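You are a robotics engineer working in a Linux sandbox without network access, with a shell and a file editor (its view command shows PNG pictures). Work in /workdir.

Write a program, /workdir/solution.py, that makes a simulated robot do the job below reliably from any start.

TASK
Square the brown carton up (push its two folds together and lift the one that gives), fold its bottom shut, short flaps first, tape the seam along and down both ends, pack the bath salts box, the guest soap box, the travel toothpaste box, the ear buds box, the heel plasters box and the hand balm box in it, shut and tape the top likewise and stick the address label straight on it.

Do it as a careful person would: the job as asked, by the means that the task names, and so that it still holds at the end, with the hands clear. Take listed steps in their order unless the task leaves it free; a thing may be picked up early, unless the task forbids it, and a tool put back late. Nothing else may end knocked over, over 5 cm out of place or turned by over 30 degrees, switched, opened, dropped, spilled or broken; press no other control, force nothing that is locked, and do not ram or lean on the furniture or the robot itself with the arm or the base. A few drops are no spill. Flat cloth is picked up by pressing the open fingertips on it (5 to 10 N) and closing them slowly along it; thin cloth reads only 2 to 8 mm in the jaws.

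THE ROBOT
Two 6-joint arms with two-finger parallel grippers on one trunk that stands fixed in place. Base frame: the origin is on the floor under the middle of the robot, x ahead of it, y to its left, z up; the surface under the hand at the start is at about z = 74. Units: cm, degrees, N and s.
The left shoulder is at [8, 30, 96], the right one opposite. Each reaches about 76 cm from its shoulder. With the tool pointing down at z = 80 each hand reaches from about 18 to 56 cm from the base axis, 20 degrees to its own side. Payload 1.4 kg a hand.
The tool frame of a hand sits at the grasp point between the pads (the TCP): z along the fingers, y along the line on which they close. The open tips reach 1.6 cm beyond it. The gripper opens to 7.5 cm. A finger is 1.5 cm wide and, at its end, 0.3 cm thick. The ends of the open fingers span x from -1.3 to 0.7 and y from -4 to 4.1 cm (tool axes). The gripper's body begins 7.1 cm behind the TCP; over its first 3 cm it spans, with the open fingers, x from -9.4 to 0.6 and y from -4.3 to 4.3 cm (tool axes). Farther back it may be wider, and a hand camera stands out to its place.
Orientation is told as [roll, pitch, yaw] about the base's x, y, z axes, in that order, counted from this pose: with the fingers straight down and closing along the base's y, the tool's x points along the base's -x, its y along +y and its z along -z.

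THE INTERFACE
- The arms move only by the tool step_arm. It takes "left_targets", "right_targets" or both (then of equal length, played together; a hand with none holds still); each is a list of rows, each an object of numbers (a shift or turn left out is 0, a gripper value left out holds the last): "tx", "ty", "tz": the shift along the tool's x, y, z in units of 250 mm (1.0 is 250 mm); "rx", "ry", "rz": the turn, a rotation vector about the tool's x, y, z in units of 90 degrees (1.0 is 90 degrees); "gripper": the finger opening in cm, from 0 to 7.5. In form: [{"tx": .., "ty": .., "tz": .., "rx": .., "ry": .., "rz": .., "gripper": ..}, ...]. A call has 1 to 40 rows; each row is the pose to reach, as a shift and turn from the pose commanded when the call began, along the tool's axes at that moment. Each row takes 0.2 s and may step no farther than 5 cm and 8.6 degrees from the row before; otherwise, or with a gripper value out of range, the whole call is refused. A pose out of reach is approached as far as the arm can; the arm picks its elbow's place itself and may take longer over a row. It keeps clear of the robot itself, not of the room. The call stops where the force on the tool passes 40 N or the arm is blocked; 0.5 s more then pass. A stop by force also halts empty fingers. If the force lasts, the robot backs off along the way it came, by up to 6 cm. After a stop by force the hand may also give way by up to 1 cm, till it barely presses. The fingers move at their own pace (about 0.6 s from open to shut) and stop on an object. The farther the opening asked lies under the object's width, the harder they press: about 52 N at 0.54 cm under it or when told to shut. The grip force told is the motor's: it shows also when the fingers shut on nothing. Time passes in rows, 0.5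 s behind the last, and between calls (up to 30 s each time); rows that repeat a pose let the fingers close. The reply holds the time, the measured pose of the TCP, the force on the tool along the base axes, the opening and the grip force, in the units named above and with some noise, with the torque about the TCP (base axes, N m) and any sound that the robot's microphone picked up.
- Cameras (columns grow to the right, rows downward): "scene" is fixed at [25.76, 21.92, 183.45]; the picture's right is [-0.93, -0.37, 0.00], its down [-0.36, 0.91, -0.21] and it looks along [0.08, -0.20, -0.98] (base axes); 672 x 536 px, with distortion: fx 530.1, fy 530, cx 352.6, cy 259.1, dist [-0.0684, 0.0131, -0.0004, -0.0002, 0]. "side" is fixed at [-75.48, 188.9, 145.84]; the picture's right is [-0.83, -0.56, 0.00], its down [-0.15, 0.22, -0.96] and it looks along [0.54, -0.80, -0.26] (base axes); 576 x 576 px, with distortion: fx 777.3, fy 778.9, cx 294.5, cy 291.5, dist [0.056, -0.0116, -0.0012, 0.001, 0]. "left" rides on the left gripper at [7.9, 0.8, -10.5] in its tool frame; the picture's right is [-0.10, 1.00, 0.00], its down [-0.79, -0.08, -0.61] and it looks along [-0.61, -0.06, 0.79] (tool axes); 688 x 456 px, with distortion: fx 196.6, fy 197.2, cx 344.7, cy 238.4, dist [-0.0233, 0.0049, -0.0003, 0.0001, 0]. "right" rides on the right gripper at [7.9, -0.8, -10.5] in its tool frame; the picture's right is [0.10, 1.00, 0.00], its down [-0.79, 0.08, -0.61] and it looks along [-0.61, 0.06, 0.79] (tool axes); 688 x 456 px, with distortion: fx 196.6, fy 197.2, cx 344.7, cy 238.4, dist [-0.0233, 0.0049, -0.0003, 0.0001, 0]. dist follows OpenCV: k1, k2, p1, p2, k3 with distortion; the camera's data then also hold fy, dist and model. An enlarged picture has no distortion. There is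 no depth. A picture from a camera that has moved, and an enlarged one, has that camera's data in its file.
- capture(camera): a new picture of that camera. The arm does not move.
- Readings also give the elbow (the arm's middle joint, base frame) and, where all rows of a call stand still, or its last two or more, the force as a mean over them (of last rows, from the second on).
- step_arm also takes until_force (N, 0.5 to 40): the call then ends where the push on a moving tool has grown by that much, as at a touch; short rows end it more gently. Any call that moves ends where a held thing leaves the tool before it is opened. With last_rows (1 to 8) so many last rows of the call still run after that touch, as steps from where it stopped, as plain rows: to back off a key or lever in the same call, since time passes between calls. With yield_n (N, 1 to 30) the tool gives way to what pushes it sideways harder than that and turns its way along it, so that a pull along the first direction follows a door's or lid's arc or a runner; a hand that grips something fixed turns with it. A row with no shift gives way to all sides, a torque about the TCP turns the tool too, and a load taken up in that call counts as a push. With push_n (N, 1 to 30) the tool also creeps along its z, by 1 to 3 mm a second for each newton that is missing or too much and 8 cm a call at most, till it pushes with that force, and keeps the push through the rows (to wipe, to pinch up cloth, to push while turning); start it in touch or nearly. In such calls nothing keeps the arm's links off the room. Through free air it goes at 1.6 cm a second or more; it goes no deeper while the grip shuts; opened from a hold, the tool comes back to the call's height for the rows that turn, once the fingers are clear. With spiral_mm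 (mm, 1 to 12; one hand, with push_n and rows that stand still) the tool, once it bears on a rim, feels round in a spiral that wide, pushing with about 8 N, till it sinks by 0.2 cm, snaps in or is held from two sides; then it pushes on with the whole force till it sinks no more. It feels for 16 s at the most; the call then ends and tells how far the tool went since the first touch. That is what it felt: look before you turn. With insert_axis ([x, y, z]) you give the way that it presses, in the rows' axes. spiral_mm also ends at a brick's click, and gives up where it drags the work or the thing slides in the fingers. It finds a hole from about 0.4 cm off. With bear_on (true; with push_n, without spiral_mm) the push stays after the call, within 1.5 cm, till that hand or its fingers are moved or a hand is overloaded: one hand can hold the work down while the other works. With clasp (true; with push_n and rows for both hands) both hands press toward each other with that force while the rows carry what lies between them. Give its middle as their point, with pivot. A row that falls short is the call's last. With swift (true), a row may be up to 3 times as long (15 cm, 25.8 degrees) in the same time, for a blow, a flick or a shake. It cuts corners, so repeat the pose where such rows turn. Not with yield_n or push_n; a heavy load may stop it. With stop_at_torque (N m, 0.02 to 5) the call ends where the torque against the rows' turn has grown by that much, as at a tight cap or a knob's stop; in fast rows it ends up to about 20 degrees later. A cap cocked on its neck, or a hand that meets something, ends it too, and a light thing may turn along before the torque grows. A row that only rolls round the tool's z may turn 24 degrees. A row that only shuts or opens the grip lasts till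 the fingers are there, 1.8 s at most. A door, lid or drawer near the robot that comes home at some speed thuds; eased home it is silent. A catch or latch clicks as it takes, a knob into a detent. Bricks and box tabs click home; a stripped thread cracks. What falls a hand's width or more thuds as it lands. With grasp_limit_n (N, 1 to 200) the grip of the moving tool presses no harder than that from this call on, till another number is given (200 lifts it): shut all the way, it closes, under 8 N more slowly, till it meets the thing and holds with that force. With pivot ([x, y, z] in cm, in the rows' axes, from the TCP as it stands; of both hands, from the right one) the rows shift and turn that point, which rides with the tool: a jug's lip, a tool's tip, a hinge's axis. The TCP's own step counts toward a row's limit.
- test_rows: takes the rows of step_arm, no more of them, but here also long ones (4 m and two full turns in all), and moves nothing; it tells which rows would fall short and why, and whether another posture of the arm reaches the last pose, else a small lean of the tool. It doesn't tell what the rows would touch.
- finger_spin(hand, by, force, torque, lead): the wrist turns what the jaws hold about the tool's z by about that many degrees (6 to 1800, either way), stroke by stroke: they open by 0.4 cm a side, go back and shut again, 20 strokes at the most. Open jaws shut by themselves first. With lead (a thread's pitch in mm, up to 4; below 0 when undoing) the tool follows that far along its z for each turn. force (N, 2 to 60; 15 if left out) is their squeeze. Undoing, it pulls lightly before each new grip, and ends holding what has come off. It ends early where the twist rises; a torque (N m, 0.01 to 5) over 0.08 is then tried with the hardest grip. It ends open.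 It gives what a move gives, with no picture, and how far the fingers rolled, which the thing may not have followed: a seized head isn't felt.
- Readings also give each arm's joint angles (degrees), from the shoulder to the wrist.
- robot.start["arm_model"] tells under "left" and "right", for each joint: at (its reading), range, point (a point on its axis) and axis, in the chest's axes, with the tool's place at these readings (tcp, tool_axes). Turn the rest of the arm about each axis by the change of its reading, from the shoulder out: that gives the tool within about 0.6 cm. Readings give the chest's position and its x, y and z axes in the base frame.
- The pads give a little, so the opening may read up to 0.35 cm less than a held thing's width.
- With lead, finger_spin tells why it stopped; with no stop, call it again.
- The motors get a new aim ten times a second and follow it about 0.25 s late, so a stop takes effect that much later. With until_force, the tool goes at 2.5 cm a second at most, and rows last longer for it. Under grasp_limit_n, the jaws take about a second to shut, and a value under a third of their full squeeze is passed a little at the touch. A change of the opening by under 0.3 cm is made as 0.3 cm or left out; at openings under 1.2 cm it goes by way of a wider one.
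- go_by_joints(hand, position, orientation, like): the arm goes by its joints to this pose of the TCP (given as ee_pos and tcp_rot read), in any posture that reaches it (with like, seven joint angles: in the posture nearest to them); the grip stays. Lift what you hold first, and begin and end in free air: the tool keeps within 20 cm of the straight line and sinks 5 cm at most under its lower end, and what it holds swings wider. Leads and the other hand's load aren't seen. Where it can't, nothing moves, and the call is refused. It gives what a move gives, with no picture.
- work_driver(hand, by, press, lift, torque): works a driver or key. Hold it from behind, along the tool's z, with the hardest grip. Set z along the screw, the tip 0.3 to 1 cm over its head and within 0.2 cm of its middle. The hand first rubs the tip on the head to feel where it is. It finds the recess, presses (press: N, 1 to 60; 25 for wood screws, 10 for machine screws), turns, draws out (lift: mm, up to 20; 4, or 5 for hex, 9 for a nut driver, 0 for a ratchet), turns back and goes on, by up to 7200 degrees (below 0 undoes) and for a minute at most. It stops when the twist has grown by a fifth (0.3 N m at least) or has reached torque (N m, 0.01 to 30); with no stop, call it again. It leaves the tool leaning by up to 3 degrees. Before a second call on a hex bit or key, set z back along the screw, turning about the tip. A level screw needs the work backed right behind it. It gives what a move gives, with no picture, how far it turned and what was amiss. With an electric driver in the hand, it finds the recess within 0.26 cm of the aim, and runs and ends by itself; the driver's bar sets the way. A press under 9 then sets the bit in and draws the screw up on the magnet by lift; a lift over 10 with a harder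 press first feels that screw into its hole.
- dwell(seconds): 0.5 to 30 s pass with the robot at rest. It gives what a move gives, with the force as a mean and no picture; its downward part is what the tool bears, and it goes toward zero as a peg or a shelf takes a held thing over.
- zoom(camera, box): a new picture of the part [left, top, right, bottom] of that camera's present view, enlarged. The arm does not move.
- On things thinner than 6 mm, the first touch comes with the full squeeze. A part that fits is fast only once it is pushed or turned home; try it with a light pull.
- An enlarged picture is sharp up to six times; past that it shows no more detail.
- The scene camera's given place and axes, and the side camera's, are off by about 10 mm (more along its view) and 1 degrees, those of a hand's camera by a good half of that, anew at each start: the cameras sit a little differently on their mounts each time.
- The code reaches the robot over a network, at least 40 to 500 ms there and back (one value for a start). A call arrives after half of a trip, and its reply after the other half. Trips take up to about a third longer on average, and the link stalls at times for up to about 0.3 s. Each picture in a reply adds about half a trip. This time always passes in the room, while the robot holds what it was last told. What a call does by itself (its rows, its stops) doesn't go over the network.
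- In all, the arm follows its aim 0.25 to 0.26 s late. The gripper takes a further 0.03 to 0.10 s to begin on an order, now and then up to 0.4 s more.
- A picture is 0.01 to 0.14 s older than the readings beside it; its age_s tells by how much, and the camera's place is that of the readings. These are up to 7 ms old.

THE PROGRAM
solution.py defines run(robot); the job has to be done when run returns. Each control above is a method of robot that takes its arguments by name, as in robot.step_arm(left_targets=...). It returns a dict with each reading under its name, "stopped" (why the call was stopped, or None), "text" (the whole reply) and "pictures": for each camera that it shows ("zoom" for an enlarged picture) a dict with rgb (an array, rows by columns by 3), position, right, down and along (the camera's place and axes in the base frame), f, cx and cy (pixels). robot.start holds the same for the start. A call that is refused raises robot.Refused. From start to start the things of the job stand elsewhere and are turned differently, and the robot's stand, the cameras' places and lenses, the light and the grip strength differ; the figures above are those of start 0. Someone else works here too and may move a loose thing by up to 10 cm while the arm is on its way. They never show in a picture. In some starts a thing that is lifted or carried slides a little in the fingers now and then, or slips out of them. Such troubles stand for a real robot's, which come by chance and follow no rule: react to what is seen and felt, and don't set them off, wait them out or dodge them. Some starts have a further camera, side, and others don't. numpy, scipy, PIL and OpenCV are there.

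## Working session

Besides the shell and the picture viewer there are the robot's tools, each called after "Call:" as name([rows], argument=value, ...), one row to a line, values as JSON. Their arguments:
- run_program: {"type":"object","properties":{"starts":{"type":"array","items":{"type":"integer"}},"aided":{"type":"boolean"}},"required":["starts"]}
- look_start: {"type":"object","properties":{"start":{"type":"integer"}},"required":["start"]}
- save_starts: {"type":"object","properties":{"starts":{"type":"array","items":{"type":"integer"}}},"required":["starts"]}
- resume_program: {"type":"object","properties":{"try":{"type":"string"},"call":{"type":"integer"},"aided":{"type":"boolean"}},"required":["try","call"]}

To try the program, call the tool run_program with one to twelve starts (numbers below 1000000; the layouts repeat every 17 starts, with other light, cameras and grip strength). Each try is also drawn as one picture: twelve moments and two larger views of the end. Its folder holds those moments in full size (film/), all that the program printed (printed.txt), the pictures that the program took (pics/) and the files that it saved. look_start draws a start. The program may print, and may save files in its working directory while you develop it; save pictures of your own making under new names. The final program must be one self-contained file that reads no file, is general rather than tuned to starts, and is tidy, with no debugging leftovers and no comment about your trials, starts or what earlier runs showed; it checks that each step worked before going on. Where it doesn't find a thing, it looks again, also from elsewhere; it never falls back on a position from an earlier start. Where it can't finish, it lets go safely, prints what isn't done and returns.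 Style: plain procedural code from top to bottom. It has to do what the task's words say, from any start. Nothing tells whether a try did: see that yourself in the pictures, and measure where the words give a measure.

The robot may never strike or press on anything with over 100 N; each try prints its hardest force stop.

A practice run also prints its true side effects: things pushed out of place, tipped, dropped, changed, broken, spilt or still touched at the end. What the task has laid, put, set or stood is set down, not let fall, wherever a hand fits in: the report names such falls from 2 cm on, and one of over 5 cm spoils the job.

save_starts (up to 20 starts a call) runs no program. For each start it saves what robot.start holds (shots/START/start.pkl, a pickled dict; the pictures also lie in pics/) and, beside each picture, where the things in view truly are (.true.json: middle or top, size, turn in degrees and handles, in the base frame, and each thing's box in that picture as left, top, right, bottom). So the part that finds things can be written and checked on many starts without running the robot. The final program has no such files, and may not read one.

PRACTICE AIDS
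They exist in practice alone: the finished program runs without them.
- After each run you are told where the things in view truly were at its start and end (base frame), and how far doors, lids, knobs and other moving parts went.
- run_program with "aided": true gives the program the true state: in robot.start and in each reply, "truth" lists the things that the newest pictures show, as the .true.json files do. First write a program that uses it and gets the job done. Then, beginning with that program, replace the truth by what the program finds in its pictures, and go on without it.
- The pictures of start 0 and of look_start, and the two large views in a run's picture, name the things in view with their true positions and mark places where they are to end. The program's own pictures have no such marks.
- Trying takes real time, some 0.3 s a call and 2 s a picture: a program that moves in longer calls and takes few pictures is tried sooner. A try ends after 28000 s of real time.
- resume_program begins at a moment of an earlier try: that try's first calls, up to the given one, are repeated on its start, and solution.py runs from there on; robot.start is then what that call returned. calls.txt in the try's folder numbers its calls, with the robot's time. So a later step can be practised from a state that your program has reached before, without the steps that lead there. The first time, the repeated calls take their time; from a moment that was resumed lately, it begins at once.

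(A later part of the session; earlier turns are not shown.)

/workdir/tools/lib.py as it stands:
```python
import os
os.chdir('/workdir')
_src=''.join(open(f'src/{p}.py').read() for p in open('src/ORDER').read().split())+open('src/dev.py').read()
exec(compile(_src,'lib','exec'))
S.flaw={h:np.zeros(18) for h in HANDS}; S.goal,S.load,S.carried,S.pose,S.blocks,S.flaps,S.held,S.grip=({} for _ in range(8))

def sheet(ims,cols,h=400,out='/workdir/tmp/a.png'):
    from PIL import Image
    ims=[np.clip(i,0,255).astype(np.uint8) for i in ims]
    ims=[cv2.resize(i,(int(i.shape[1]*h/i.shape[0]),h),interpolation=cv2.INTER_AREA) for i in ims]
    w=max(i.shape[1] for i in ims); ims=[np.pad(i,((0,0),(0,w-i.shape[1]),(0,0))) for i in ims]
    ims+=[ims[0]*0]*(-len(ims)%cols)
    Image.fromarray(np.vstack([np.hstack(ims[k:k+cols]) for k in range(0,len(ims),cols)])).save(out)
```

```bash
cd /workdir && cat src/see.py
```

```text
# ---------------------------------------------------------------- pictures

# Colours against the table's: log red/green, log green/blue, log brightness, and the spreads of hue and of brightness.
PALETTE = [("table", 0.0, 0.01, -0.08, 0.04, 0.2), ("table", 0.02, 0.05, -0.5, 0.05, 0.25), ("floor", 0.24, 0.0, -0.45, 0.06, 0.4),
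           ("dark", -0.07, -0.18, -1.3, 0.09, 0.4), ("white", -0.05, -0.12, 0.15, 0.04, 0.2),
           ("brown", 0.16, 0.17, -0.4, 0.05, 0.3), ("brown", 0.24, 0.28, -1.1, 0.07, 0.4), ("tape", 0.45, 0.65, -0.7, 0.13, 0.4),
           ("red", 1.1, -0.12, -1.4, 0.2, 0.5), ("pink", 0.58, -0.22, -0.75, 0.12, 0.45), ("purple", 0.23, -0.66, -0.85, 0.12, 0.45),
           ("blue", -0.5, -0.55, -0.75, 0.13, 0.45), ("yellow", 0.14, 1.0, -0.3, 0.16, 0.4), ("green", -0.28, 0.22, -0.45, 0.12, 0.45)]
COARSE = 170
PIXEL_ERROR, EDGE_ERROR = 1.2, 0.15


def told_pose(picture):
    return np.array(picture["position"], float), axes_of(*(unit(np.array(picture[key], float)) for key in ("right", "down", "along")))


def lens_of(picture):
    return np.array([[picture["f"], 0, picture["cx"]], [0, picture.get("fy", picture["f"]), picture["cy"]], [0, 0, 1]], float)


def begin_seeing():
    """Note where the cameras are told to sit: the scene camera in the room, the others on their hands."""
    S.wide = {camera: S.robot.start["pictures"][camera] for camera in ("scene",) + HANDS}
    S.mount = {camera: told_pose(picture) for camera, picture in S.wide.items()}
    S.mount.update({hand: compose(invert(read_pose(hand)), S.mount[hand]) for hand in HANDS})
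    S.flaw["scene"], S.white, S.former = np.zeros(6), {}, {}


def true_mount(camera, change=0.0):
    flaw = (S.flaw[camera] + change)[0 if camera == "scene" else 6:]
    return compose(S.mount[camera], (flaw[:3], from_rotvec(np.radians(flaw[3:6]))))


def camera_pose(camera, q, change=0.0):
    mount = true_mount(camera, change)
    return mount if camera == "scene" else compose(pose_at(camera, q, S.flaw[camera] + change), mount)


def view_pose(view, changes={}):
    flaw = (S.flaw[view.camera] + changes.get(view.camera, 0.0)).tobytes()
    if view.placed[0] != flaw:
        view.placed = flaw, camera_pose(view.camera, view.q, changes.get(view.camera, 0.0))
    return view.placed[1]


def project(lens, pose, points):
    """Pixel places and depths of points."""
    seen = (points - pose[0]) @ pose[1]
    depth = np.maximum(seen[..., 2], 1.0)
    return seen[..., :2] / depth[..., None] * lens.diagonal()[:2] + lens[:2, 2], depth


def rays(lens, pose, pixels):
    return unit(vec(pixels[..., 0], pixels[..., 1], 1) @ np.linalg.inv(lens).T @ pose[1].T)


def hues(logs):
    return vec(logs[..., 0] - logs[..., 1], logs[..., 1] - logs[..., 2], logs[..., 1])


def behind_arms(eye, directions):
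    """Which of these rays the robot's arms stop."""
    balls = np.vstack([body_balls(hand, where(hand), hand_balls(gap(hand))) for hand in HANDS])
    distance = norm(balls[:, :3] - eye)
    balls, distance = balls[distance > 6.5], distance[distance > 6.5]
    cone = np.sqrt(1 - np.minimum((balls[:, 3] + 0.3 + 0.015 * distance) / distance, 0.95) ** 2)
    return (directions @ unit(balls[:, :3] - eye).T > cone).any(-1)


def table_colour(colours, guess):
    """The commonest colour near a guess, or the guess if there is little of it."""
    colour = np.median(colours[colours[:, 1] > np.median(colours[:, 1])], 0) if guess is None else guess
    for _ in range(5):
        weights = np.exp(-((hues(colours - colour) / (0.04, 0.04, 0.3)) ** 2).sum(1) / 2) + 1e-9
        if weights.sum() < 100:
            break
        colour = np.average(colours, 0, weights)
    return colour


def make_view(camera, picture):
    """A picture made ready for fitting: its edges, and coarse maps of its colours and of what the arms leave free."""
    rgb, lens = picture["rgb"], lens_of(picture)
    if "dist" in picture:
        rgb = cv2.undistort(rgb, lens, np.array(picture["dist"], float))
    q = None if camera == "scene" else inverse(camera, *compose(told_pose(picture), invert(S.mount[camera])))
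    view = SimpleNamespace(camera=camera, q=q, placed=[None], shares={}, lens=lens)
    view.rgb = cv2.GaussianBlur(rgb.astype(np.float32), (0, 0), 0.6) + 8
    scale = COARSE / max(rgb.shape[:2])
    small = cv2.resize(np.log(view.rgb), None, fx=scale, fy=scale, interpolation=cv2.INTER_AREA)
    view.coarse = np.array([[scale, 0, scale / 2 - 0.5], [0, scale, scale / 2 - 0.5], [0, 0, 1]]) @ lens
    pose = view_pose(view)
    view.rays = rays(view.coarse, pose, vec(*np.indices(small.shape[:2])[::-1]))
    view.free = ~behind_arms(pose[0], view.rays)
    spots = pose[0] + view.rays * (TABLE - pose[0][2]) / np.minimum(view.rays[..., 2:], -0.01)
    on_table = view.free & (abs(spots[..., :2] - (48, 0)) < (14, 60)).all(-1)
    if "dist" in picture:
        S.white[camera] = table_colour(small[on_table], S.white.get(camera, S.white.get("scene")))
    entries = np.array([entry[1:] for entry in PALETTE])
    spreads = entries[:, (3, 3, 4)]
    cost = (((hues(small - S.white[camera])[..., None, :] - entries[:, :3]) / spreads) ** 2).sum(-1) / 2 + np.log(spreads).sum(1)
    odds = np.exp(cost.min(-1, keepdims=True) - cost)
    view.colours = (odds / odds.sum(-1, keepdims=True)).astype(np.float32)
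    return view


def shoot(camera, around=None):
    """A list with the camera's view, enlarged round some points if these are given; empty if they lie outside it."""
    if around is None:
        return [make_view(camera, S.robot.capture(camera=camera)["pictures"][camera])]
    q = None if camera == "scene" else inverse(camera, *read_pose(camera))
    pixels, depth = project(lens_of(S.wide[camera]), camera_pose(camera, q), around)
    size = np.array(S.wide[camera]["rgb"].shape[1::-1])
    middle, half = (pixels.min(0) + pixels.max(0)) / 2, np.maximum(np.ptp(pixels, axis=0) / 2, size / 12)
    low, high = np.clip([middle - half, middle + half], 0, size).astype(int)
    if (high - low).min() < 30 or depth.max() < 5:
        return []
    return [make_view(camera, S.robot.zoom(camera=camera, box=[*map(int, low), *map(int, high)])["pictures"]["zoom"])]


def sample(image, pixels):
    return cv2.remap(image, pixels.astype(np.float32), None, cv2.INTER_LINEAR, borderMode=cv2.BORDER_REPLICATE)


def share_of(view, colours):
    """For each coarse pixel, how sure it is to have one of these colours."""
    if colours not in view.shares:
        view.shares[colours] = view.colours @ np.array([entry[0] in colours for entry in PALETTE], np.float32)
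    return view.shares[colours]


# ---------------------------------------------------------------- fitting things to pictures
# A thing is a list of parts, each a block or the cylinder within one. A change of a thing holds a shift and a turn
# in the room's axes, and for the carton also changes of its shear and of its eight flaps; a camera's adds to its flaw.

FLAPS = tuple((face, end) for end in ENDS for face in SHORT_FACES + LONG_FACES)


@functools.lru_cache(64)
def carton_shape(shear, angles):
    return [one for blocks in carton_parts(dict(zip(FLAPS, angles)), shear).values() for one in blocks]


def changed(name, change):
    """A thing's pose after a change, and the carton's shear and flaps."""
    change = np.r_[change, np.zeros(15)][:15]
    pose = S.pose[name][0] + change[:3], from_rotvec(np.radians(change[3:6])) @ S.pose[name][1]
    folds = S.shear + change[6], tuple(S.flaps.get(flap, 0.0) + more for flap, more in zip(FLAPS, change[7:]))
    return (on_table(pose, carton_shape(*folds)) if name == "carton" else pose, *folds)


def parts_of(name, changes={}):
    """Places, axes and half sizes of a thing's parts."""
    pose, *folds = changed(name, changes.get(name, 0.0))
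    places, axes, halves = map(np.array, zip(*(carton_shape(*folds) if name == "carton" else THINGS[name].parts)))
    return (*compose(pose, (places, axes)), halves)


@functools.cache
def wireframe(name):
    """The corners of a thing's parts, and points along their edges with the edge's way and its two faces' normals."""
    corners, samples = [], []
    for k, (_, _, half) in enumerate(THINGS[name].parts):
        sides = 24 if k in THINGS[name].round else 4
        normals = toward(np.arange(sides) * 360 / sides)
        ring = toward((np.arange(sides) + 0.5) * 360 / sides) / cos_sin(180 / sides)[0] * half
        corners += [(k, *(corner + z * Z)) for corner in ring for z in (-half[2], half[2])]
        edges = [(ring[i - 1] + up * half, ring[i] + up * half, normals[i], up) for i in range(sides) for up in (Z, -Z)]
        edges += [(ring[i - 1] - Z * half, ring[i - 1] + Z * half, normals[i - 1], normals[i]) for i in range(sides)]
        for a, b, first, second in edges:
            count = round(norm(b - a) / 1.0)
            samples += [(k, *(a + (b - a) * (i + 1) / (count + 1)), *unit(b - a), *first, *second) for i in range(count)]
    corners, samples = np.array(corners), np.array(samples)
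    return (corners[:, 0].astype(int), corners[:, 1:]), (samples[:, 0].astype(int), *samples[:, 1:].reshape(-1, 4, 3).swapaxes(0, 1))


def corners_of(name, changes={}):
    part, points = wireframe(name)[0]
    return point_of(pick(parts_of(name, changes), part), points)


def silhouette(view, name, corners, changes={}):
    """A coarse mask of a thing, its area with what lies outside the view, and its pixels to a cm."""
    (pixels, depth), part = project(view.coarse, view_pose(view, changes), corners), wireframe(name)[0][0]
    mask, pixels = np.zeros(view.free.shape, np.uint8), (pixels * 8).astype(np.int32)
    for k in range(part[-1] + 1) if depth.max() > 3 else ():
        cv2.fillConvexPoly(mask, cv2.convexHull(pixels[part == k]), 1, shift=3)
    return mask, cv2.contourArea(cv2.convexHull(pixels)) / 64, view.coarse[0, 0] / depth.mean()


def likeness(views, name, changes={}):
    """For each view, how well a thing's colours fill its outline and end there, and how much of the outline is in sight."""
    corners, results = corners_of(name, changes), []
    for view in views:
        mask, whole, scale = silhouette(view, name, corners, changes)
        width = 2 * max(1, round(min(1.5 * scale, 8))) + 1
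        share = share_of(view, THINGS[name].colours)
        inside, ring = share[(mask > 0) & view.free], share[(cv2.dilate(mask, np.ones((width, width), np.uint8)) > mask) & view.free]
        in_sight = min(1.0, len(inside) / (whole + 1)) * min(1.0, whole / 150)
        results.append((inside.mean() - ring.mean(), in_sight) if len(inside) and len(ring) else (0, 0))
    return np.array(results).T


def outline_score(views, names, changes={}):
    return sum((quality - 0.2) @ in_sight for quality, in_sight in (likeness(views, name, changes) for name in names))


def accept(changes):
    for name, change in changes.items():
        if name in S.flaw:
            S.flaw[name] = S.flaw[name] + change
            continue
        pose, shear, angles = changed(name, change)
        if name == "carton":
            S.shear, S.flaps = shear, dict(zip(FLAPS, angles))
        note(name, pose)


def climb(score, name, steps, rounds=3):
    """Change a thing or camera by ever smaller steps, one number at a time, as long as that raises a score."""
    change = np.zeros(len(steps))
    best = score({name: change})
    for moves in [np.diag(steps)[np.nonzero(steps)] / 2 ** k for k in range(rounds)]:
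        for _ in range(8):
            before = best
            for trial in (*moves, *-moves):
                value = score({name: change + trial})
                if value > best:
                    best, change = value, change + trial
            if best == before:
                break
    accept({name: change})
    return best


def obstructed(eye, points, blocks):
    """For each point and block, whether the block lies in the way from the eye to the point."""
    places, axes, halves = blocks
    start = apply(transposed(axes), eye - places)
    way = np.einsum("nj,mjk->nmk", points - eye, axes)
    way[abs(way) < 1e-9] = 1e-9
    ends = (np.array([-1, 1])[:, None, None, None] * (halves + 0.06) - start) / way
    enter, leave = ends.min(0).max(-1), ends.max(0).min(-1)
    return (enter < leave) & (enter < 1) & (leave > 0)


def edge_points(name, changes={}):
    part, points = wireframe(name)[1][:2]
    return point_of(pick(parts_of(name, changes), part), points)


def edge_profiles(view, name, changes, reach, others):
    """For the points in sight on the outlines of a thing's parts: their numbers, the places across the edge that are
    looked at, the change of colour at each, the edge's normal and the pixels to a cm."""
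    pose, parts = view_pose(view, changes), parts_of(name, changes)
    part, points, *directions = wireframe(name)[1]
    points = point_of(pick(parts, part), points)
    way, first, second = (apply(parts[1][part], direction) for direction in directions)
    sight = points - pose[0]
    pixels, depth = project(view.lens, pose, points)
    size = np.array(view.rgb.shape[1::-1])
    faces = np.sum([(normal * sight).sum(1) < 0 for normal in (first, second)], 0)
    shown = (faces == 1) | (faces == 2) & (name in BOX_SIZES)
    k = np.nonzero(shown & (depth > 4) & (abs(pixels - size / 2) < size / 2 - 4).all(1))[0]
    column, row = (pixels[k] / size * view.free.shape[::-1]).astype(int).T
    k = k[view.free[row, column]]
    hidden = obstructed(pose[0], points[k], [np.concatenate(pair) for pair in zip(parts, others)])
    hidden[np.arange(len(k)), part[k]] = False
    k = k[~hidden.any(1)]
    along = unit(project(view.lens, pose, points[k] + 0.05 * way[k])[0] - pixels[k] + 1e-9)
    normal, scale = along[:, ::-1] * (-1, 1), view.lens[0, 0] / depth[k]
    line = pixels[k, None] + (np.maximum(reach * scale, 3.0)[:, None] * np.linspace(-1, 1, 25))[..., None] * normal[:, None]
    strip = line + np.array([-0.25, 0, 0.25])[:, None, None, None] * (scale[:, None] * along)[:, None]
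    colours = sum(sample(view.rgb, places) for places in strip) if len(k) else np.ones((0, 25, 3))
    slope = ndimage.gaussian_filter1d(colours / colours.mean(1, keepdims=True), 1.2, axis=1, order=1, mode="nearest")
    return k, line, norm(hues(slope) * (6.0, 4.5, 1.5)), normal, scale


def others_than(name):
    """The blocks that may hide a thing."""
    return [np.array(part) for part in zip(*room(*CARTON_PARTS if name == "carton" else [name])[1:])]


def edge_matches(view, name, changes, reach, others):
    """Where the picture has an edge near each point in sight: its number, the edge's place and normal, and its pixels to a cm."""
    k, line, contrast, normal, scale = edge_profiles(view, name, changes, reach, others)
    peaks = (contrast >= np.roll(contrast, 1, 1)) & (contrast >= np.roll(contrast, -1, 1)) & (contrast > 0.03)
    best = (peaks * contrast / (contrast + 0.15) * (1 - 0.7 * np.linspace(-1, 1, 25) ** 2))[:, 1:-1].argmax(1) + 1
    rows = np.arange(len(k))
    before, at, after = (contrast[rows, best + i] for i in (-1, 0, 1))
    finer = np.clip(0.5 * (before - after) / np.minimum(before - 2 * at + after, -1e-9), -0.5, 0.5)
    found = line[rows, best] + finer[:, None] * (line[:, 1] - line[:, 0])
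    return (*pick((k, found, normal, scale), peaks[rows, best]), len(k))


def snap_to_edges(views, names, spreads, reaches=(1.2, 0.8, 0.5, 0.35, 0.35)):
    """Fit the edges of things to those in the views. Spreads tell how far each number of a thing or camera may be off.

    Gives for each thing and camera the share of the edges in sight that were found in their places."""
    changes = {name: np.zeros(len(spread)) for name, spread in spreads.items()}
    unknowns = [(name, k) for name, spread in spreads.items() for k in np.nonzero(spread)[0]]
    others = {name: others_than(name) for name in names}

    def misses(changes):
        points = {name: edge_points(name, changes) for name in names}
        poses = [view_pose(view, changes) for view in views]
        return np.concatenate([((project(views[i].lens, poses[i], points[name][k])[0] - found) * normal).sum(1) / scale
                               for (i, name), (k, found, normal, scale, _) in matches.items()])

    for reach in reaches:
        matches = {(i, name): edge_matches(view, name, changes, reach, others[name]) for i, view in enumerate(views) for name in names}
        errors = np.concatenate([np.hypot(EDGE_ERROR, PIXEL_ERROR / match[3]) for match in matches.values()])
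        miss = misses(changes)
        nudged = [{**changes, name: changes[name] + 0.01 * (np.arange(len(changes[name])) == k)} for name, k in unknowns]
        slopes = np.array([misses(one) - miss for one in nudged]).T / 0.01
        firmness = np.array([spreads[name][k] ** -2.0 for name, k in unknowns])
        pull = firmness * [changes[name][k] + (S.flaw[name][k] if name in S.flaw else 0) for name, k in unknowns]
        step = np.zeros(len(unknowns))
        for _ in range(4):
            weights = 1 / (errors ** 2 * (1 + ((miss + slopes @ step) / np.maximum(reach / 4, errors / 2.5)) ** 2))
            step = -np.linalg.solve(slopes.T * weights @ slopes + np.diag(firmness), slopes.T * weights @ miss + pull)
        for (name, k), more in zip(unknowns, step):
            changes[name][k] += more
    fine = np.split(abs(misses(changes)) < 1.2 * errors, np.cumsum([len(match[0]) for match in matches.values()]))
    counts = {key: np.array([0, 10]) for key in (*names, *S.flaw)}
    for ((i, name), match), some in zip(matches.items(), fine):
        for key in (name, views[i].camera):
            counts[key] += some.sum(), match[-1]
    accept(changes)
    return {key: good / in_sight for key, (good, in_sight) in counts.items()}
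```

```bash
cd /workdir && cat src/plan.py src/job.py
```

```text
# ---------------------------------------------------------------- planning

PARK = {hand: (vec(15, 58 * SIDE[hand], 100), aim(70 * SIDE[hand], 30)) for hand in HANDS}
WATCH = np.array([40.0, 10, 112, 70, 47, -87])
JOINT_SWEEP = np.array([1.0, 1.0, 0.8, 0.45, 0.35, 0.25])


def orientations():
    """Tool axes spread evenly over all that do not point upward."""
    rings = [(heading, lean) for lean in range(0, 85, 12)
             for heading in np.linspace(0, 360, 1 + int(30 * cos_sin(lean)[1]), endpoint=False)]
    return np.array([aim(heading, lean, heading + np.arange(0, 360, 15.0)) for heading, lean in rings]).reshape(-1, 3, 3)


ORIENTATIONS = orientations()


def room(*without):
    """The blocks of everything that stands about, but for the things named."""
    return [TABLE_TOP, STAND, MAST] + [one for name, blocks in S.blocks.items() if name not in without for one in blocks]


def riding(hand, opening=None):
    """The balls of a hand and of what it carries, in its own frame."""
    return np.vstack([hand_balls(gap(hand) if opening is None else opening), S.carried.get(hand, np.zeros((0, 4)))])


def arm_now(hand):
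    return body_balls(hand, where(hand), riding(hand))


def margin(hand, pose, local, blocks, neighbour=None):
    """How much room poses leave: to the joints' ends (a cm for six degrees), to blocks and to other balls."""
    result = np.array(slack(hand, pose) / 6)
    fine = result > 0
    if fine.any():
        balls = body_balls(hand, [np.broadcast_to(pose[0], fine.shape + (3,))[fine],
                                  np.broadcast_to(pose[1], fine.shape + (3, 3))[fine]], local)
        free = clearance(balls, blocks)
        if neighbour is not None:
            free = np.minimum(free, apart(balls, neighbour) - 1.0)
        result[fine] = np.minimum(result[fine], free)
    return np.where(fine, result, result - 5)


def smoothest(hand, stages):
    """From options (poses and their margins) for each stage of a move, the series that has room and turns least."""
    cost, last, trail = None, None, []
    for poses, margins in stages:
        own = np.maximum(2.0 - margins, 0) ** 2 + 20 * np.maximum(0.3 - margins, 0)
        kept = np.argsort(own)[:1500]
        q = joints_at(hand, pick(poses, kept))[:, 3:] / 30
        before = None
        if last is None:
            cost = own[kept]
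        else:
            way = (q * q).sum(1)[:, None] + (last * last).sum(1) - 2 * q @ last.T
            total = cost + way + way ** 2
            before = total.argmin(1)
            cost = total.min(1) + own[kept]
        trail.append((kept, before))
        last = q
    k, chosen = cost.argmin(), []
    for kept, before in reversed(trail):
        chosen.insert(0, kept[k])
        k = None if before is None else before[k]
    return [pick(poses, k) for (poses, _), k in zip(stages, chosen)], min(m[k] for (_, m), k in zip(stages, chosen))


def route(a, b, clear):
    """Joint angles that lead from a to b through free air: two trees of ways grow till they meet."""
    def span(p, q):
        return abs((q - p) * JOINT_SWEEP).sum(-1)

    def steps(p, q, size=2.5):
        return np.linspace(p, q, 2 + int(span(p, q) / size))[1:]

    def grow(tree, q):
        way = tree[np.argmin(span(np.array([way[-1] for way in tree]), q))]
        line = steps(way[-1], q)
        free = np.argmin(np.r_[clear(line), False])
        if free:
            tree.append(way + [line[-1 if free == len(line) else free * 2 // 3]])
        return free == len(line)

    def shortened(way):
        points, corners = [q for pair in zip(way, way[1:]) for q in steps(*pair, 12.0)], way[:1]
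        while points:
            k = next((k for k in range(len(points) - 1, 0, -1) if clear(steps(corners[-1], points[k])).all()), 0)
            corners, points = corners + [points[k]], points[k + 1:]
        return corners

    rng, trees = np.random.default_rng(0), [[[a]], [[b]]]
    for k in range(500):
        own, opposite = trees[k % 2], trees[1 - k % 2]
        if grow(own, opposite[-1][-1]):
            return shortened(shortened(trees[1][-1] + trees[0][-1][-2::-1])[::-1])[1:]
        samples = own[rng.integers(len(own))][-1] + rng.normal(0, rng.choice((4, 10, 22)), (12, 6)) / np.sqrt(JOINT_SWEEP)
        samples = np.clip(samples, JOINT_LOW + 4, JOINT_HIGH - 4)
        for q in samples[clear(samples)][:2]:
            grow(own, q)
    return []


def go(hand, pose, without=()):
    """Go to a pose by the joints, keeping clear of the room and of the other arm."""
    require(slack(hand, pose) > -2, "a place is out of reach")
    blocks, local = room(*without), riding(hand)
    neighbour = arm_now(other(hand))
    ends = np.array([joints_at(hand, aimed(hand)), joints_at(hand, pose)])

    def distance(q):
        poses = pose_at(hand, q)
        balls = body_balls(hand, poses, local)
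        return np.where(slack(hand, poses) > -3, np.minimum(clearance(balls, blocks), apart(balls, neighbour) - 1.0), -99)

    def clear(q):
        near_ends = at_ends + 0.15 * abs((q[:, None] - ends) * JOINT_SWEEP).sum(-1)
        return distance(q) >= np.minimum(wanted, near_ends.min(1))

    at_ends = distance(ends) - 0.3
    for wanted in (2.0, 1.3, 0.7, 0.1):
        corners = [ends[0]] + route(*ends, clear)
        if corners[1:]:
            break
    require(corners[1:], "the arm finds no free way")
    path = [pose_at(hand, q) for a, b in zip(corners, corners[1:]) for q in np.linspace(a, b, 2 + int(abs(b - a).max() / 4))[1:]]
    move(**{hand: path[:-1] + [pose]}, step=4.0, swing=7.5)
    if hand in S.unsure:
        reset_aim(hand)


def park(*hands):
    for hand in hands:
        go(hand, PARK[hand])


def posture(hand, q):
    """A hand's pose at joint angles that are told for the left arm."""
    return forward(hand, q * np.where(np.isin(range(6), (0, 4, 5)), SIDE[hand], 1))


def stand_by(*hands):
    """Wait beside the work, with the hand's camera on it."""
    for hand in hands:
        go(hand, posture(hand, WATCH))


def lift(by, *hands, step=2.0):
    move(**{hand: [shifted(aimed(hand)[:2], by)] for hand in hands}, step=step)


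def backed_off(pose, by=4.5):
    return pose[0] - by * pose[1][..., 2], pose[1]


def way_out(hand, pose, local, blocks, way, far_enough):
    """Poses that take a hand out of a tight place, each where it has most room."""
    rng, path = np.random.default_rng(0), [pose[:2]]
    shifts, spins = np.cross(rng.normal(0, 0.45, (300, 3)), way), rng.normal(0, 0.055, (300, 3))
    while not far_enough(path[-1]) and len(path) < 30:
        options = path[-1][0] + 1.2 * way + shifts, from_rotvec(spins) @ path[-1][1]
        margins = margin(hand, options, local, blocks, arm_now(other(hand)))
        path.append(pick(options, np.argmax(np.minimum(margins, 2.5) - 0.1 * norm(shifts) - norm(spins))))
    return path


def draw_back(hand):
    """Take a hand away from whatever it may touch."""
    start, local, blocks = where(hand), riding(hand), room()

    def free(pose):
        return norm(pose[0] - start[0]) > 3 and clearance(moved(local, pose), blocks) > 2.5

    paths = [way_out(hand, start, local, blocks, unit(up * Z - start[1][:, 2]), free)[:14] for up in (0.1, 1.0, 10.0)]
    best = max(paths, key=lambda path: sum(min(margin(hand, pose, local, blocks), 2.0) - 2.2 for pose in path))
    move(**{hand: list(itertools.takewhile(lambda pose: slack(hand, pose) > -3, best))}, step=1.2)


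def first_good(options, judge, enough=1.5):
    """The first option whose margin is enough, or else the one with the best."""
    judged = []
    for option in options:
        judged.append((judge(option), option))
        if judged[-1][0] >= enough:
            break
    dbg('first_good', len(judged), max(one[0] for one in judged))
    return max(judged, key=lambda one: one[0])[1]


# ---------------------------------------------------------------- the job

def keep_watch():
    """Look anew at whatever no longer seems to lie where it was."""
    view = shoot("scene")[0]
    for name in ("gun", *SLOTS):
        if name in S.pose and name not in S.packed:
            quality, in_sight = likeness([without_others(view, name)], name)[:, 0]
            if in_sight > 0.3 and quality < 0.38:
                relocate(name)


def clear_table():
    for _ in range(2):
        keep_watch()
        for name in sorted(SLOTS, key=lambda name: -abs(S.pose[name][0][1] + 7)):
            if in_the_way(name):
                move_aside(name)


def facing_up():
    """1 if the carton's top is up, -1 if its bottom is, 0 if it lies on a wall."""
    return round(S.pose["carton"][1][2, 2])


def stand_upside_down():
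    if facing_up() == 0:
        raise_carton("bottom", UPSIDE_DOWN_SPOTS)
        stand_by("left")
        track()
    require(facing_up() == -1, "the carton does not stand on its top")


def set_square():
    carry_by_short_flaps("bottom", spot_pose(UPSIDE_DOWN_SPOTS[0], "bottom"))
    stand_by(*HANDS)
    track()
    require(abs(S.shear - 90) < 9, "the carton is not square")


def fold_long_flaps(end):
    if not shut_enough(end):
        slide_carton(end, seam_spot(end))
        break_long_flaps(end)
    look_at_flaps(LONG_FACES, end)
    require(shut_enough(end), "the long flaps stand too far open")


def turn_over():
    if facing_up() == -1:
        lay_on_side(LYING_SPOTS)
        stand_by("right")
        track()
    if facing_up() == 0:
        raise_carton("top", UPRIGHT_SPOTS)
        stand_by("left")
        track()
    require(facing_up() == 1, "the carton does not stand upright")
    slide_carton("top", spot_pose(PACKING_SPOT, "top"))
    look_at_flaps(SHORT_FACES, "top")


def shut_short_top_flaps():
    for name in SLOTS:
        forget(name)
    fold_short_flaps("top")


def put_label_on():
    if "feeder" not in S.blocks:
        take_label()
    if "left" in S.held:
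        stick_label()
    check_label()


STEPS = [("find the things", survey), ("lay the tape gun ready", turn_gun), ("make room", clear_table), ("square the carton up", square_up),
         ("stand the carton on its top", stand_upside_down), ("set the carton square", set_square),
         ("fold the short bottom flaps", fold_short_flaps, "bottom"), ("fold the long bottom flaps", fold_long_flaps, "bottom"),
         ("tape the bottom", tape_seam, "bottom"), ("turn the carton over", turn_over),
         *((f"pack the {name}", pack_box, name) for name in SLOTS),
         ("fold the short top flaps", shut_short_top_flaps), ("fold the long top flaps", fold_long_flaps, "top"),
         ("tape the top", tape_seam, "top"), ("stick the label on", put_label_on), ("put the tape gun back", return_gun)]


def release(hand):
    """After a mishap: note what has slipped out of a hand, let go of a pinched flap and draw the hand back."""
    if S.held.get(hand, "label") != "label" and gap(hand) < 1.2:
        empty_hand(hand)
        fingers(**{hand: 3.0}, grasp_limit_n=200)
    elif hand not in S.held and S.now[hand + "_grip_force"] > 5 and gap(hand) > 0.1:
        fingers(**{hand: min(gap(hand) + 2.5, 7.5)}, grasp_limit_n=200)
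    if clearance(moved(riding(hand), where(hand)), room()) < 2.5:
        draw_back(hand)


def put_back(hand):
    """Set what a hand holds down where it was taken from, and stand by."""
    name = S.held.get(hand)
    if name == "gun":
        lay_gun(S.former[name])
    elif name in SLOTS:
        set_box_down(hand, S.taken_at, S.former[name])
    stand_by(hand)


def take_stock():
    if S.seen:
        track()
        for name in ("gun", *SLOTS):
            if name not in S.pose and name not in S.packed:
                search(name)
        keep_watch()


def worked(step, *details):
    try:
        step(*details)
        return True
    except Exception as trouble:
        dbg(trouble_text(trouble))
        print(f"Trouble: {trouble}")
        return False


def recover():
    for step, *details in [(rest, 1.0)] + [(step, hand) for step in (release, put_back) for hand in HANDS] + [(take_stock,)]:
        worked(step, *details)


def attempt(step, *details):
    """Do a step; after a mishap, get the hands free, look at things anew and try again."""
    for _ in range(5):
        if worked(step, *details):
            return True
        recover()
    return False


def run(robot):
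    begin(robot)
    begin_seeing()
    for k, (_, step, *details) in enumerate(STEPS):
        if not attempt(step, *details):
            print("Not done: " + "; ".join(what for what, *_ in STEPS[k:]))
            if S.home and step is not return_gun:
                attempt(return_gun)
            return
    print("The parcel is packed, taped and labelled.")
```

```bash
cd /workdir && cat src/tape.py && cat tools/hand.py tmp/h1.py
```

```text
# ---------------------------------------------------------------- the tape gun

# The gun's frame: x from the handle to the roll, y to the blade's side, z up as it lies.
ROLLER, ROLL, ROLLER_RADIUS = vec(14.17, -5.05, 0), vec(3.6, 0.9, 0), 1.2
GUN_WEIGHT, GUN_CENTRE = 4.3, vec(3, -0.5, 0)
GUN_BALLS = np.array([(*(ROLL + 3.4 * toward(a) + z * Z), 2.0) for a in range(0, 360, 40) for z in (-1, 1)]
                     + [(x, -1.7, -0.6, 1.6) for x in (-14, -11.5, -9, -6.5, -4)]
                     + [(*(ROLLER + z * Z), ROLLER_RADIUS) for z in (-1.6, 0, 1.6)] + [(11.5, -3.2, -2, 1.2), (9.5, -2.2, -2, 1.6)])
# The wrist can take the gun as it is found only one way round, and can tape with it only the other way round.
GUN_GRIPS = [(vec(-6, -1.7, -0.6), aim(0, lean, roll))
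             for lean, roll in ((20, 0), (10, 180), (10, 0), (-5, 180), (-20, 180), (35, 0), (30, 180))]
PLAIN_GRIP, TAPING_GRIP = GUN_GRIPS[:2]
END_WALL, TAIL = LONG + ROLLER_RADIUS, 6.3
# The roller's places along the seam and below the top, and the gun's tilts.
FIRST_WALL = ((-END_WALL - 1.5, 6.0, 10), (-END_WALL, -1, 10))
LAST_WALL = ((9.5, 0, 30), (END_WALL + 1, -1, 58), (END_WALL, TAIL, 55), (END_WALL, TAIL, 35))


def at_gun(pose, grip):
    """How much room the right hand has to take the gun with a grip."""
    return min(margin("right", backed_off(compose(pose, grip), by), hand_balls(5.5), room("gun")[1:]) for by in (0, 6))


def handiest_grip(pose):
    return first_good(GUN_GRIPS, lambda grip: min(slack("right", backed_off(compose(pose, grip), by)) for by in (0, 6)), 5)


def take_gun(grip):
    """Take the gun by its handle and raise it a little."""
    for name in [name for name in SLOTS if name in S.pose and name not in S.packed]:
        if clearance(moved(hand_balls(5.5), compose(S.pose["gun"], grip)), S.blocks[name]) < 0.2:
            move_aside(name)
    fingers(right=5.5)
    go("right", backed_off(compose(S.pose["gun"], grip), 6))
    stayed("gun")
    pose = compose(S.pose["gun"], grip)
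    move(right=[backed_off(pose, 3), pose], step=1.0, hold=1)
    fingers(5, right=0)
    require(abs(gap("right") - 2.2) < 0.5, "the fingers missed the gun's handle")
    S.home = S.home or S.pose["gun"]
    take_up("right", "gun", grip, GUN_BALLS)
    S.load["right"] = GUN_WEIGHT, point_of(invert(grip), GUN_CENTRE)
    lift(2.5 * Z, "right", step=1.0)


def lay_gun(target):
    pose = compose(target, S.grip["right"])
    go("right", shifted(pose, 2.5 * Z))
    move(right=[pose], step=0.6)
    S.load.clear()
    move(right=[pose], hold=1)
    let_go("right", target, 5.5)
    move(right=[backed_off(pose, 6)])


def turn_gun():
    """Lay the gun down aside, turned so that it can be taken either way round."""
    def judge(pose):
        balls = moved(GUN_BALLS, pose)
        to_edges = (balls[:, 0] - balls[:, 3]).min() - S.near_edge + 4, 69 + balls[:, 1].min()
        return min(clearance(balls, room("gun")[1:] + work_area()), *to_edges, *(at_gun(pose, grip) for grip in grips))

    relocate("gun")
    take_gun(handiest_grip(S.pose["gun"]))
    grips = PLAIN_GRIP, TAPING_GRIP, S.grip["right"], handiest_grip(S.home)
    places = [(vec(x, y, THINGS["gun"].height), turn(Z, yaw))
              for x, y, yaw in zip(*grid(range(34, 56, 3), range(-58, -41, 3), range(35, 86, 10)))]
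    target = first_good(sorted(places, key=lambda pose: norm(pose[0] - (42, -54, 77))), judge, 2.0)
    dbg('gun to', target[0], heading_of(target[1][:, 0]))
    lay_gun(target)
    stand_by("right")
    relocate("gun")


def fetch_gun(grip):
    relocate("gun")
    if at_gun(S.pose["gun"], grip) < 0.3:
        turn_gun()
    take_gun(grip)


def return_gun():
    fetch_gun(handiest_grip(S.home))
    lay_gun(S.home)
    stand_by("right")
    relocate("gun")
    require(norm(S.pose["gun"][0] - S.home[0]) < 3 and angle_between(S.pose["gun"][1], S.home[1]) < 15, "the gun is not back")


def gun_axes(travel, tilt):
    """The gun upright over its roller, its handle tilted ahead by an angle."""
    c, s = cos_sin(tilt)
    return axes_of(-s * travel - c * Z, s * Z - c * travel, np.cross(Z, travel))


def roller_spot(along, down):
    """The roller's middle when it lies at a distance along the seam and below its place on top of the carton."""
    return S.pose["carton"][0] + along * seam_direction() + (HIGH + WALL / 2 + ROLLER_RADIUS - down) * Z


def rolling(along, down, tilt, push=np.zeros(3)):
    """The right hand's pose with the gun's roller at a place on the seam, where it exerts a force."""
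    grip = S.grip.get("right", TAPING_GRIP)
    return placed(roller_spot(along, down), gun_axes(seam_direction(), tilt) @ grip[1], point_of(invert(grip), ROLLER), push)


def hand_with_gun():
    return np.vstack([hand_balls(2.2), moved(GUN_BALLS, invert(TAPING_GRIP))])


def straddle():
    """The left hand's pose with a fingertip on each long flap."""
    R = aim(heading_of(-seam_direction()), 50)
    return roller_spot(6, ROLLER_RADIUS - 0.5) - R @ TIP_BALL, R


def plan_hold():
    """The margin and the pose of the left hand as it presses on the carton's top while the gun works on the last wall."""
    rival = np.vstack([body_balls("right", rolling(*stage), hand_with_gun()) for stage in LAST_WALL])
    heading, lean, along = grid(range(-130, -50, 10), (36, 46, 56), (-4, 0, 4))
    R = aim(heading, lean)
    poses = roller_spot(along[:, None], ROLLER_RADIUS - 0.5) + 5 * np.cross(seam_direction(), Z) - R @ TIP_BALL, R
    margins = np.minimum(margin("left", poses, hand_balls(0, 1.0), room(*CARTON_PARTS), rival),
                         slack("left", shifted(poses, 4 * Z)) / 6 + 1)
    return margins.max(), pick(poses, margins.argmax())


def seam_spot(end):
    """Where the carton can stand for its long flaps to be folded and taped."""
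    def taping():
        least = min(margin("right", rolling(*stage), hand_with_gun(), room(*CARTON_PARTS)) for stage in FIRST_WALL + LAST_WALL)
        return min(least + 0.3, plan_hold()[0])

    def judge(pose):
        return min(supposing(pose, lambda: min(plan_long_breaks(end)[-1], carton_margin([pose]))),
                   supposing(pose, taping, {(face, end): 90.0 for face in LONG_FACES}))

    return first_good([spot_pose(spot, end) for spot in SEAM_SPOTS], judge)


def gaps_to_seam(end):
    """How far the far and the near long flap's edges are from the seam, seen from above."""
    return FLAP * (1 - cos_sin(angles_of(faces_for_hands(LONG_FACES).values(), end))[1])


def shut_enough(end):
    return gaps_to_seam(end).sum() < 6.0


def hold_flaps_down(end):
    """Press both long flaps shut with the left hand, a finger on each."""
    faces = faces_for_hands(LONG_FACES)
    far, near = gaps_to_seam(end)
    pose, aside = straddle(), (far - near) / 2 * outward(faces["left"])
    fingers(left=7.5)
    go("left", shifted(pose, 7 * Z + aside))
    move([with_tip(shifted(pose, 3.5 * Z + aside), -4 * Z), with_tip(shifted(pose, 1.5 * Z), -10 * Z), with_tip(pose, -20 * Z)], step=0.7)
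    note_flaps(LONG_FACES, end, 90.0)


def lay_tape(way, *stages):
    """Roll through some stages, pushing one way, and harder from then on if no tape is heard to come off the roll."""
    move(right=[rolling(*stage, S.push * way) for stage in stages], step=0.55)
    dbg(gt('laid'), S.push)
    if "rip" not in S.sounds:
        S.push = min(S.push + 2, 12)


def start_strip():
    """Roll tape up the first end wall and over its edge.

    The roller must be rising when it takes hold, or the strip tears off again."""
    go("right", rolling(*FIRST_WALL[0]))
    for S.push in (7, 9, 11):
        ahead = S.push * seam_direction()
        move(right=[rolling(-END_WALL - 0.8, 5.0, 10), rolling(-END_WALL - 0.6, 7.0, 10)], step=0.6)
        move(right=[rolling(-END_WALL, 6.6, 10), rolling(-END_WALL, 5.4, 10, ahead), rolling(-END_WALL, 3.9, 10, ahead)], step=0.6)
        dbg(gt('press'))
        if S.sounds[-1:] == ["rip"]:
            break
    require("rip" in S.sounds, "the tape does not take hold")
    move(right=[rolling(-END_WALL, 2.2, 10, ahead), rolling(-END_WALL, 2.2, 10)], step=0.6)
    S.push += 1
    for landing in (-9.5, -8.7, -7.5):
        move(right=[rolling(-END_WALL - 0.5, -1.5, 10), rolling(landing, -1.5, 10)], step=0.6)
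        dbg(gt('above'))
        landing += np.clip(falls_short("right") @ seam_direction(), 0, 2.5)
        move(right=[rolling(landing, -1.5, 10), rolling(landing, 0, 10)], step=0.6)
        dbg(gt('landed'))
        lay_tape(-Z, (landing, 0, 10), (landing + 2.5, 0, 10))
        if falls_short("right") @ seam_direction() < 2.4:
            return


def roll_along_seam():
    """The left hand gives way to the roller, and then holds the carton down beside the seam."""
    lay_tape(-Z, (1, 0, 10))
    move([straddle(), shifted(straddle(), 3 * Z + 2 * seam_direction())], step=1.0)
    fingers(left=0)
    stand_by("left")
    lay_tape(-Z, (9.5, 0, 30))
    least, holding = plan_hold()
    dbg('hold', least)
    go("left", shifted(holding, 3 * Z))
    move([holding, with_tip(holding, -21 * Z), with_tip(holding, 4 * seam_direction() - 21 * Z)], step=0.8)


def end_strip():
    """Roll the tape down the last wall and tilt the blade into it till it is heard to part."""
    back = -seam_direction()
    over_the_edge = (9.5, 0, 30), (10, -1, 35), (END_WALL + 1, -1, 58), (END_WALL + 1, 2.4, 58), (END_WALL, 2.4, 58)
    move(right=[rolling(*stage) for stage in over_the_edge], step=0.7)
    S.push -= 1
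    lay_tape(back, (END_WALL, 2.4, 58), (END_WALL, 2.4, 58), (END_WALL, 4.6, 57))
    lay_tape(back, (END_WALL, TAIL, 55), (END_WALL, TAIL, 55))
    for tilts in ((48, 41, 34, 27), (21,), (15,)):
        move(right=[rolling(END_WALL, TAIL, tilt, 6 * back) for tilt in np.repeat(tilts, 2)], step=0.5)
        dbg(gt('cut'))
        if "snap" in S.sounds:
            break
    move(right=[rolling(END_WALL + 1, TAIL, 27), rolling(END_WALL + 4, 5, 27), rolling(END_WALL + 2, -8, 20)], step=1.0)
    move([aimed("left")[:2], shifted(aimed("left")[:2], 4 * Z)])


def tape_share(view, points):
    """At which share of some points on the strip's line a view shows the tape: redder than the carton beside it, or glossy."""
    spots = points[:, None] + np.array([-4.2, -1.2, 1.2, 4.2])[:, None] * np.cross(Z, seam_direction())
    colours = np.log(sample(cv2.blur(view.rgb, (5, 5)), project(view.lens, view_pose(view), spots)[0]))
    steps = colours[:, 1:3] - colours[:, ::3]
    brighter, redder = steps.mean(-1).min(1), (steps @ (1, -1, 0)).min(1)
    dbg('brighter', brighter[::3] * 10, 'redder', redder[::3] * 10)
    return np.mean((brighter > 0.08) | (redder > 0.03))


def seam_is_taped():
    points = roller_spot(np.linspace(-10, 10, 15)[:, None], ROLLER_RADIUS)
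    return all(tape_share(view, points) > 0.85 for view in shoot("scene", surroundings("carton")))


def end_is_taped(hand):
    """Look at the end wall on a hand's side."""
    points = roller_spot(SIDE[hand] * LONG, ROLLER_RADIUS + np.linspace(1.0, 3.4, 7)[:, None])
    around = np.vstack([points + side * np.cross(Z, seam_direction()) for side in (-4.5, 4.5)])
    go(hand, viewpoint(hand, around[::3], SIDE[hand] * seam_direction()))
    rest()
    views = shoot(hand, np.vstack([around - 3 * Z, around + 2 * Z]))
    dbg(keep('end' + hand, views))
    stand_by(hand)
    return all(tape_share(view, points) > 0.8 for view in views)


def tape_seam(end):
    look_at_flaps(LONG_FACES, end)
    fetch_gun(TAPING_GRIP)
    go("right", rolling(-3, -10, 20))
    look_in_hand("right", 0.8)
    require(norm(S.grip["right"][0] - TAPING_GRIP[0]) < 1.3, "the gun has slid in the fingers")
    track()
    hold_flaps_down(end)
    start_strip()
    roll_along_seam()
    end_strip()
    stand_by("left")
    lay_gun(S.former["gun"])
    stand_by("right")
    note_flaps(SHORT_FACES + LONG_FACES, end, 90.0)
    track()
    require(seam_is_taped(), "the tape does not cover the seam")
    require(all(map(end_is_taped, HANDS)), "the tape does not run down both ends")
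exec(open('/workdir/tools/tr.py').read())
def load_hand(f):
    global views_of
    L=pickle.load(open(f,'rb')); S.__dict__.update(copy.deepcopy(L['prior'])); S.robot=None
    name=S.held[L['hand']]; V=[]
    t={NAMES.get(k,k):t for k,t in L['truth'].items()}.get(name)
    if name in BOX_SIZES:
        size=SIZES0[name]
        if t and t.get('tilt',0)>60 and name.startswith('travel'): size=(11.5,2.8,3.4)
        BOX_SIZES[name],THINGS[name]=size,box_thing(size,THINGS[name].colours); wireframe.cache_clear()
    for r in L['rec'][:3]:
        S.now=r['now']; V.append(_make_view(r['camera'],dict(r['pic'],rgb=cv2.imdecode(r['pic']['rgb'],1))))
    views_of=lambda name:V
    return L,V,name,t
SIZES0=dict(BOX_SIZES)
def draw(v,name,pose,col=(255,0,0)):
    S.pose[name]=pose; im=np.clip(v.rgb,0,255).astype(np.uint8).copy()
    px=project(v.lens,view_pose(v),edge_points(name))[0]
    for p in px: cv2.circle(im,tuple(map(int,p)),3,col,-1)
    del S.pose[name]; return im
exec(open('/workdir/tools/hand.py').read())
ims=[]
for f in ['runs/122_start105/rec_0649_hand.pkl','runs/122_start106/rec_0665_hand.pkl','runs/122_start107/rec_0419_hand.pkl']:
    L,V,name,t=load_hand(f); h=L['hand']
    say(name,t['centre'],t['yaw'],t.get('tilt'),gap(h),[v.camera for v in V], S.grip[h][0].round(1))
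    ims+=[draw(v,name,compose(where(h),invert(S.grip[h]))) for v in V]
sheet(ims,3,300)
```

```bash
cd /workdir && export OMP_NUM_THREADS=1 && cp -r src tmp/src_c20 && python3 tmp/h1.py; cat tools/tr.py; ls runs/1[12]*/rec_*_hand.pkl | wc -l
```

```text
ear buds box [41.7, -13.5, 95.4] -158.0 54 4.67 ['scene', 'right'] [-3.2  0.   1.9]
guest soap box [43.4, -16.0, 98.0] -72.0 19 5.21 ['scene', 'right'] [-1.7  0.   1.5]
gun [53.3, -5.0, 117.8] -19.0 92 2.15 ['scene', 'right'] [-6.  -1.7 -0.6]
"""offline replay of recorded carton tracks"""
exec(open('/workdir/tools/lib.py').read())
import glob,sys,copy
def load_rec(f):
    global views_of
    L=pickle.load(open(f,'rb')); S.__dict__.update(copy.deepcopy(L['prior'])); S.robot=None
    V=[]
    for r in L['rec'][:3]:
        S.now=r['now']; V.append(_make_view(r['camera'],dict(r['pic'],rgb=cv2.imdecode(r['pic']['rgb'],1))))
    views_of=lambda name:V
    return L,V,carton_truth(L['truth'])
417
```

View /workdir/tmp/a.png

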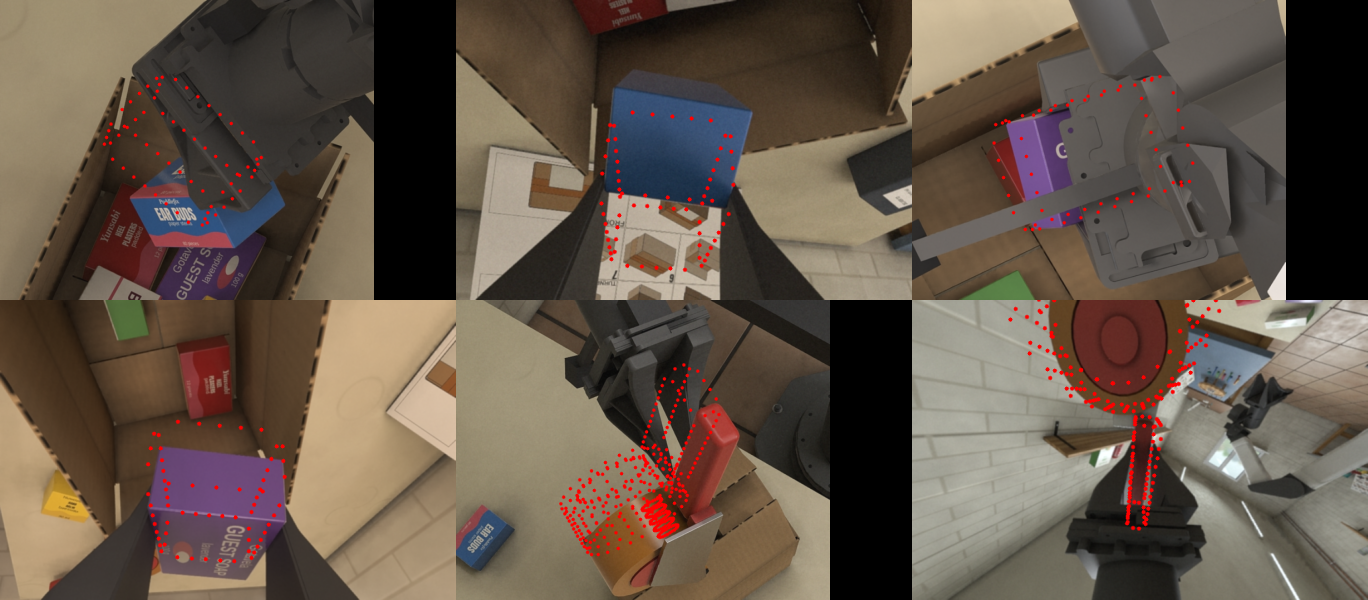

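```bash
cd /workdir && export OMP_NUM_THREADS=1 && cat src/kin.py | sed -n 1,110p; grep -n "TIP" src/shapes.py | head; cat tools/lib.py | head -60
```

```text
import functools
import itertools
import math
import re
from types import SimpleNamespace

import cv2
import numpy as np
from scipy import ndimage
from scipy.spatial.transform import Rotation

# ---------------------------------------------------------------- geometry and the arms' kinematics
# A pose is a pair of place and axes. Most functions take one value or a whole array of them.

HANDS = ("left", "right")
SIDE = {"left": 1.0, "right": -1.0}
TABLE = 74.0
X, Y, Z = np.eye(3)
TOOL_DOWN = np.diag([-1.0, 1.0, -1.0])
WRIST_TO_TCP = np.array([4.4, 0.0, 16.635])
JOINT_LOW = np.array([-140.0, -88.0, 22.0, -88.0, -88.0, -118.0])
JOINT_HIGH = np.array([140.0, 118.0, 175.0, 88.0, 88.0, 118.0])
JOINT_STIFFNESS = np.array([80.0, 80.0, 80.0, 11.0, 11.0, 11.0])
JOINT_LAG = np.array([0.24, 0.55, 0.55, 0.5, 0.45, 0.4])


def vec(*parts):
    return np.stack(np.broadcast_arrays(*parts), -1).astype(float)


def norm(v):
    return np.linalg.norm(v, axis=-1)


def unit(v):
    return v / norm(v)[..., None]


def apply(R, v):
    return (R @ v[..., None])[..., 0]


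def transposed(R):
    return np.swapaxes(R, -1, -2)


def cos_sin(degrees):
    return np.cos(np.radians(degrees)), np.sin(np.radians(degrees))


def toward(heading):
    return vec(*cos_sin(heading), 0)


def heading_of(direction):
    return np.degrees(np.arctan2(direction[..., 1], direction[..., 0]))


def wrap(degrees, period=360.0):
    return (degrees + period / 2) % period - period / 2


def turn(axis, degrees):
    x, y, z = axis / math.sqrt(axis @ axis)
    K = np.array([[0, -z, y], [z, 0, -x], [-y, x, 0]])
    angle = np.radians(degrees)[..., None, None]
    return np.eye(3) + np.sin(angle) * K + (1 - np.cos(angle)) * (K @ K)


def rotvec(R):
    return Rotation.from_matrix(R).as_rotvec()


def from_rotvec(v):
    return Rotation.from_rotvec(v).as_matrix()


def angle_between(A, B):
    return np.degrees(np.arccos(np.clip(((A * B).sum((-1, -2)) - 1) / 2, -1, 1)))


def axes_of(x, y, z):
    return np.stack(np.broadcast_arrays(x, y, z), -1)


def compose(a, b):
    """Pose b, given in the frame of pose a."""
    return a[0] + apply(a[1], b[0]), a[1] @ b[1]


def invert(a):
    return -apply(transposed(a[1]), a[0]), transposed(a[1])


def point_of(pose, point):
    return pose[0] + apply(pose[1], point)


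def shifted(pose, by):
    return (pose[0] + by, *pose[1:])


def grid(*ranges):
    """One array for each range, which together hold all their combinations."""
    return [part.ravel().astype(float) for part in np.meshgrid(*ranges)]


def pick(pose, k):
    return tuple(part[k] for part in pose)

16:TIP = vec(-0.2, 0, 1.6)
import os
os.chdir('/workdir')
_src=''.join(open(f'src/{p}.py').read() for p in open('src/ORDER').read().split())+open('src/dev.py').read()
exec(compile(_src,'lib','exec'))
S.flaw={h:np.zeros(18) for h in HANDS}; S.goal,S.load,S.carried,S.pose,S.blocks,S.flaps,S.held,S.grip=({} for _ in range(8))

def sheet(ims,cols,h=400,out='/workdir/tmp/a.png'):
    from PIL import Image
    ims=[np.clip(i,0,255).astype(np.uint8) for i in ims]
    ims=[cv2.resize(i,(int(i.shape[1]*h/i.shape[0]),h),interpolation=cv2.INTER_AREA) for i in ims]
    w=max(i.shape[1] for i in ims); ims=[np.pad(i,((0,0),(0,w-i.shape[1]),(0,0))) for i in ims]
    ims+=[ims[0]*0]*(-len(ims)%cols)
    Image.fromarray(np.vstack([np.hstack(ims[k:k+cols]) for k in range(0,len(ims),cols)])).save(out)
```

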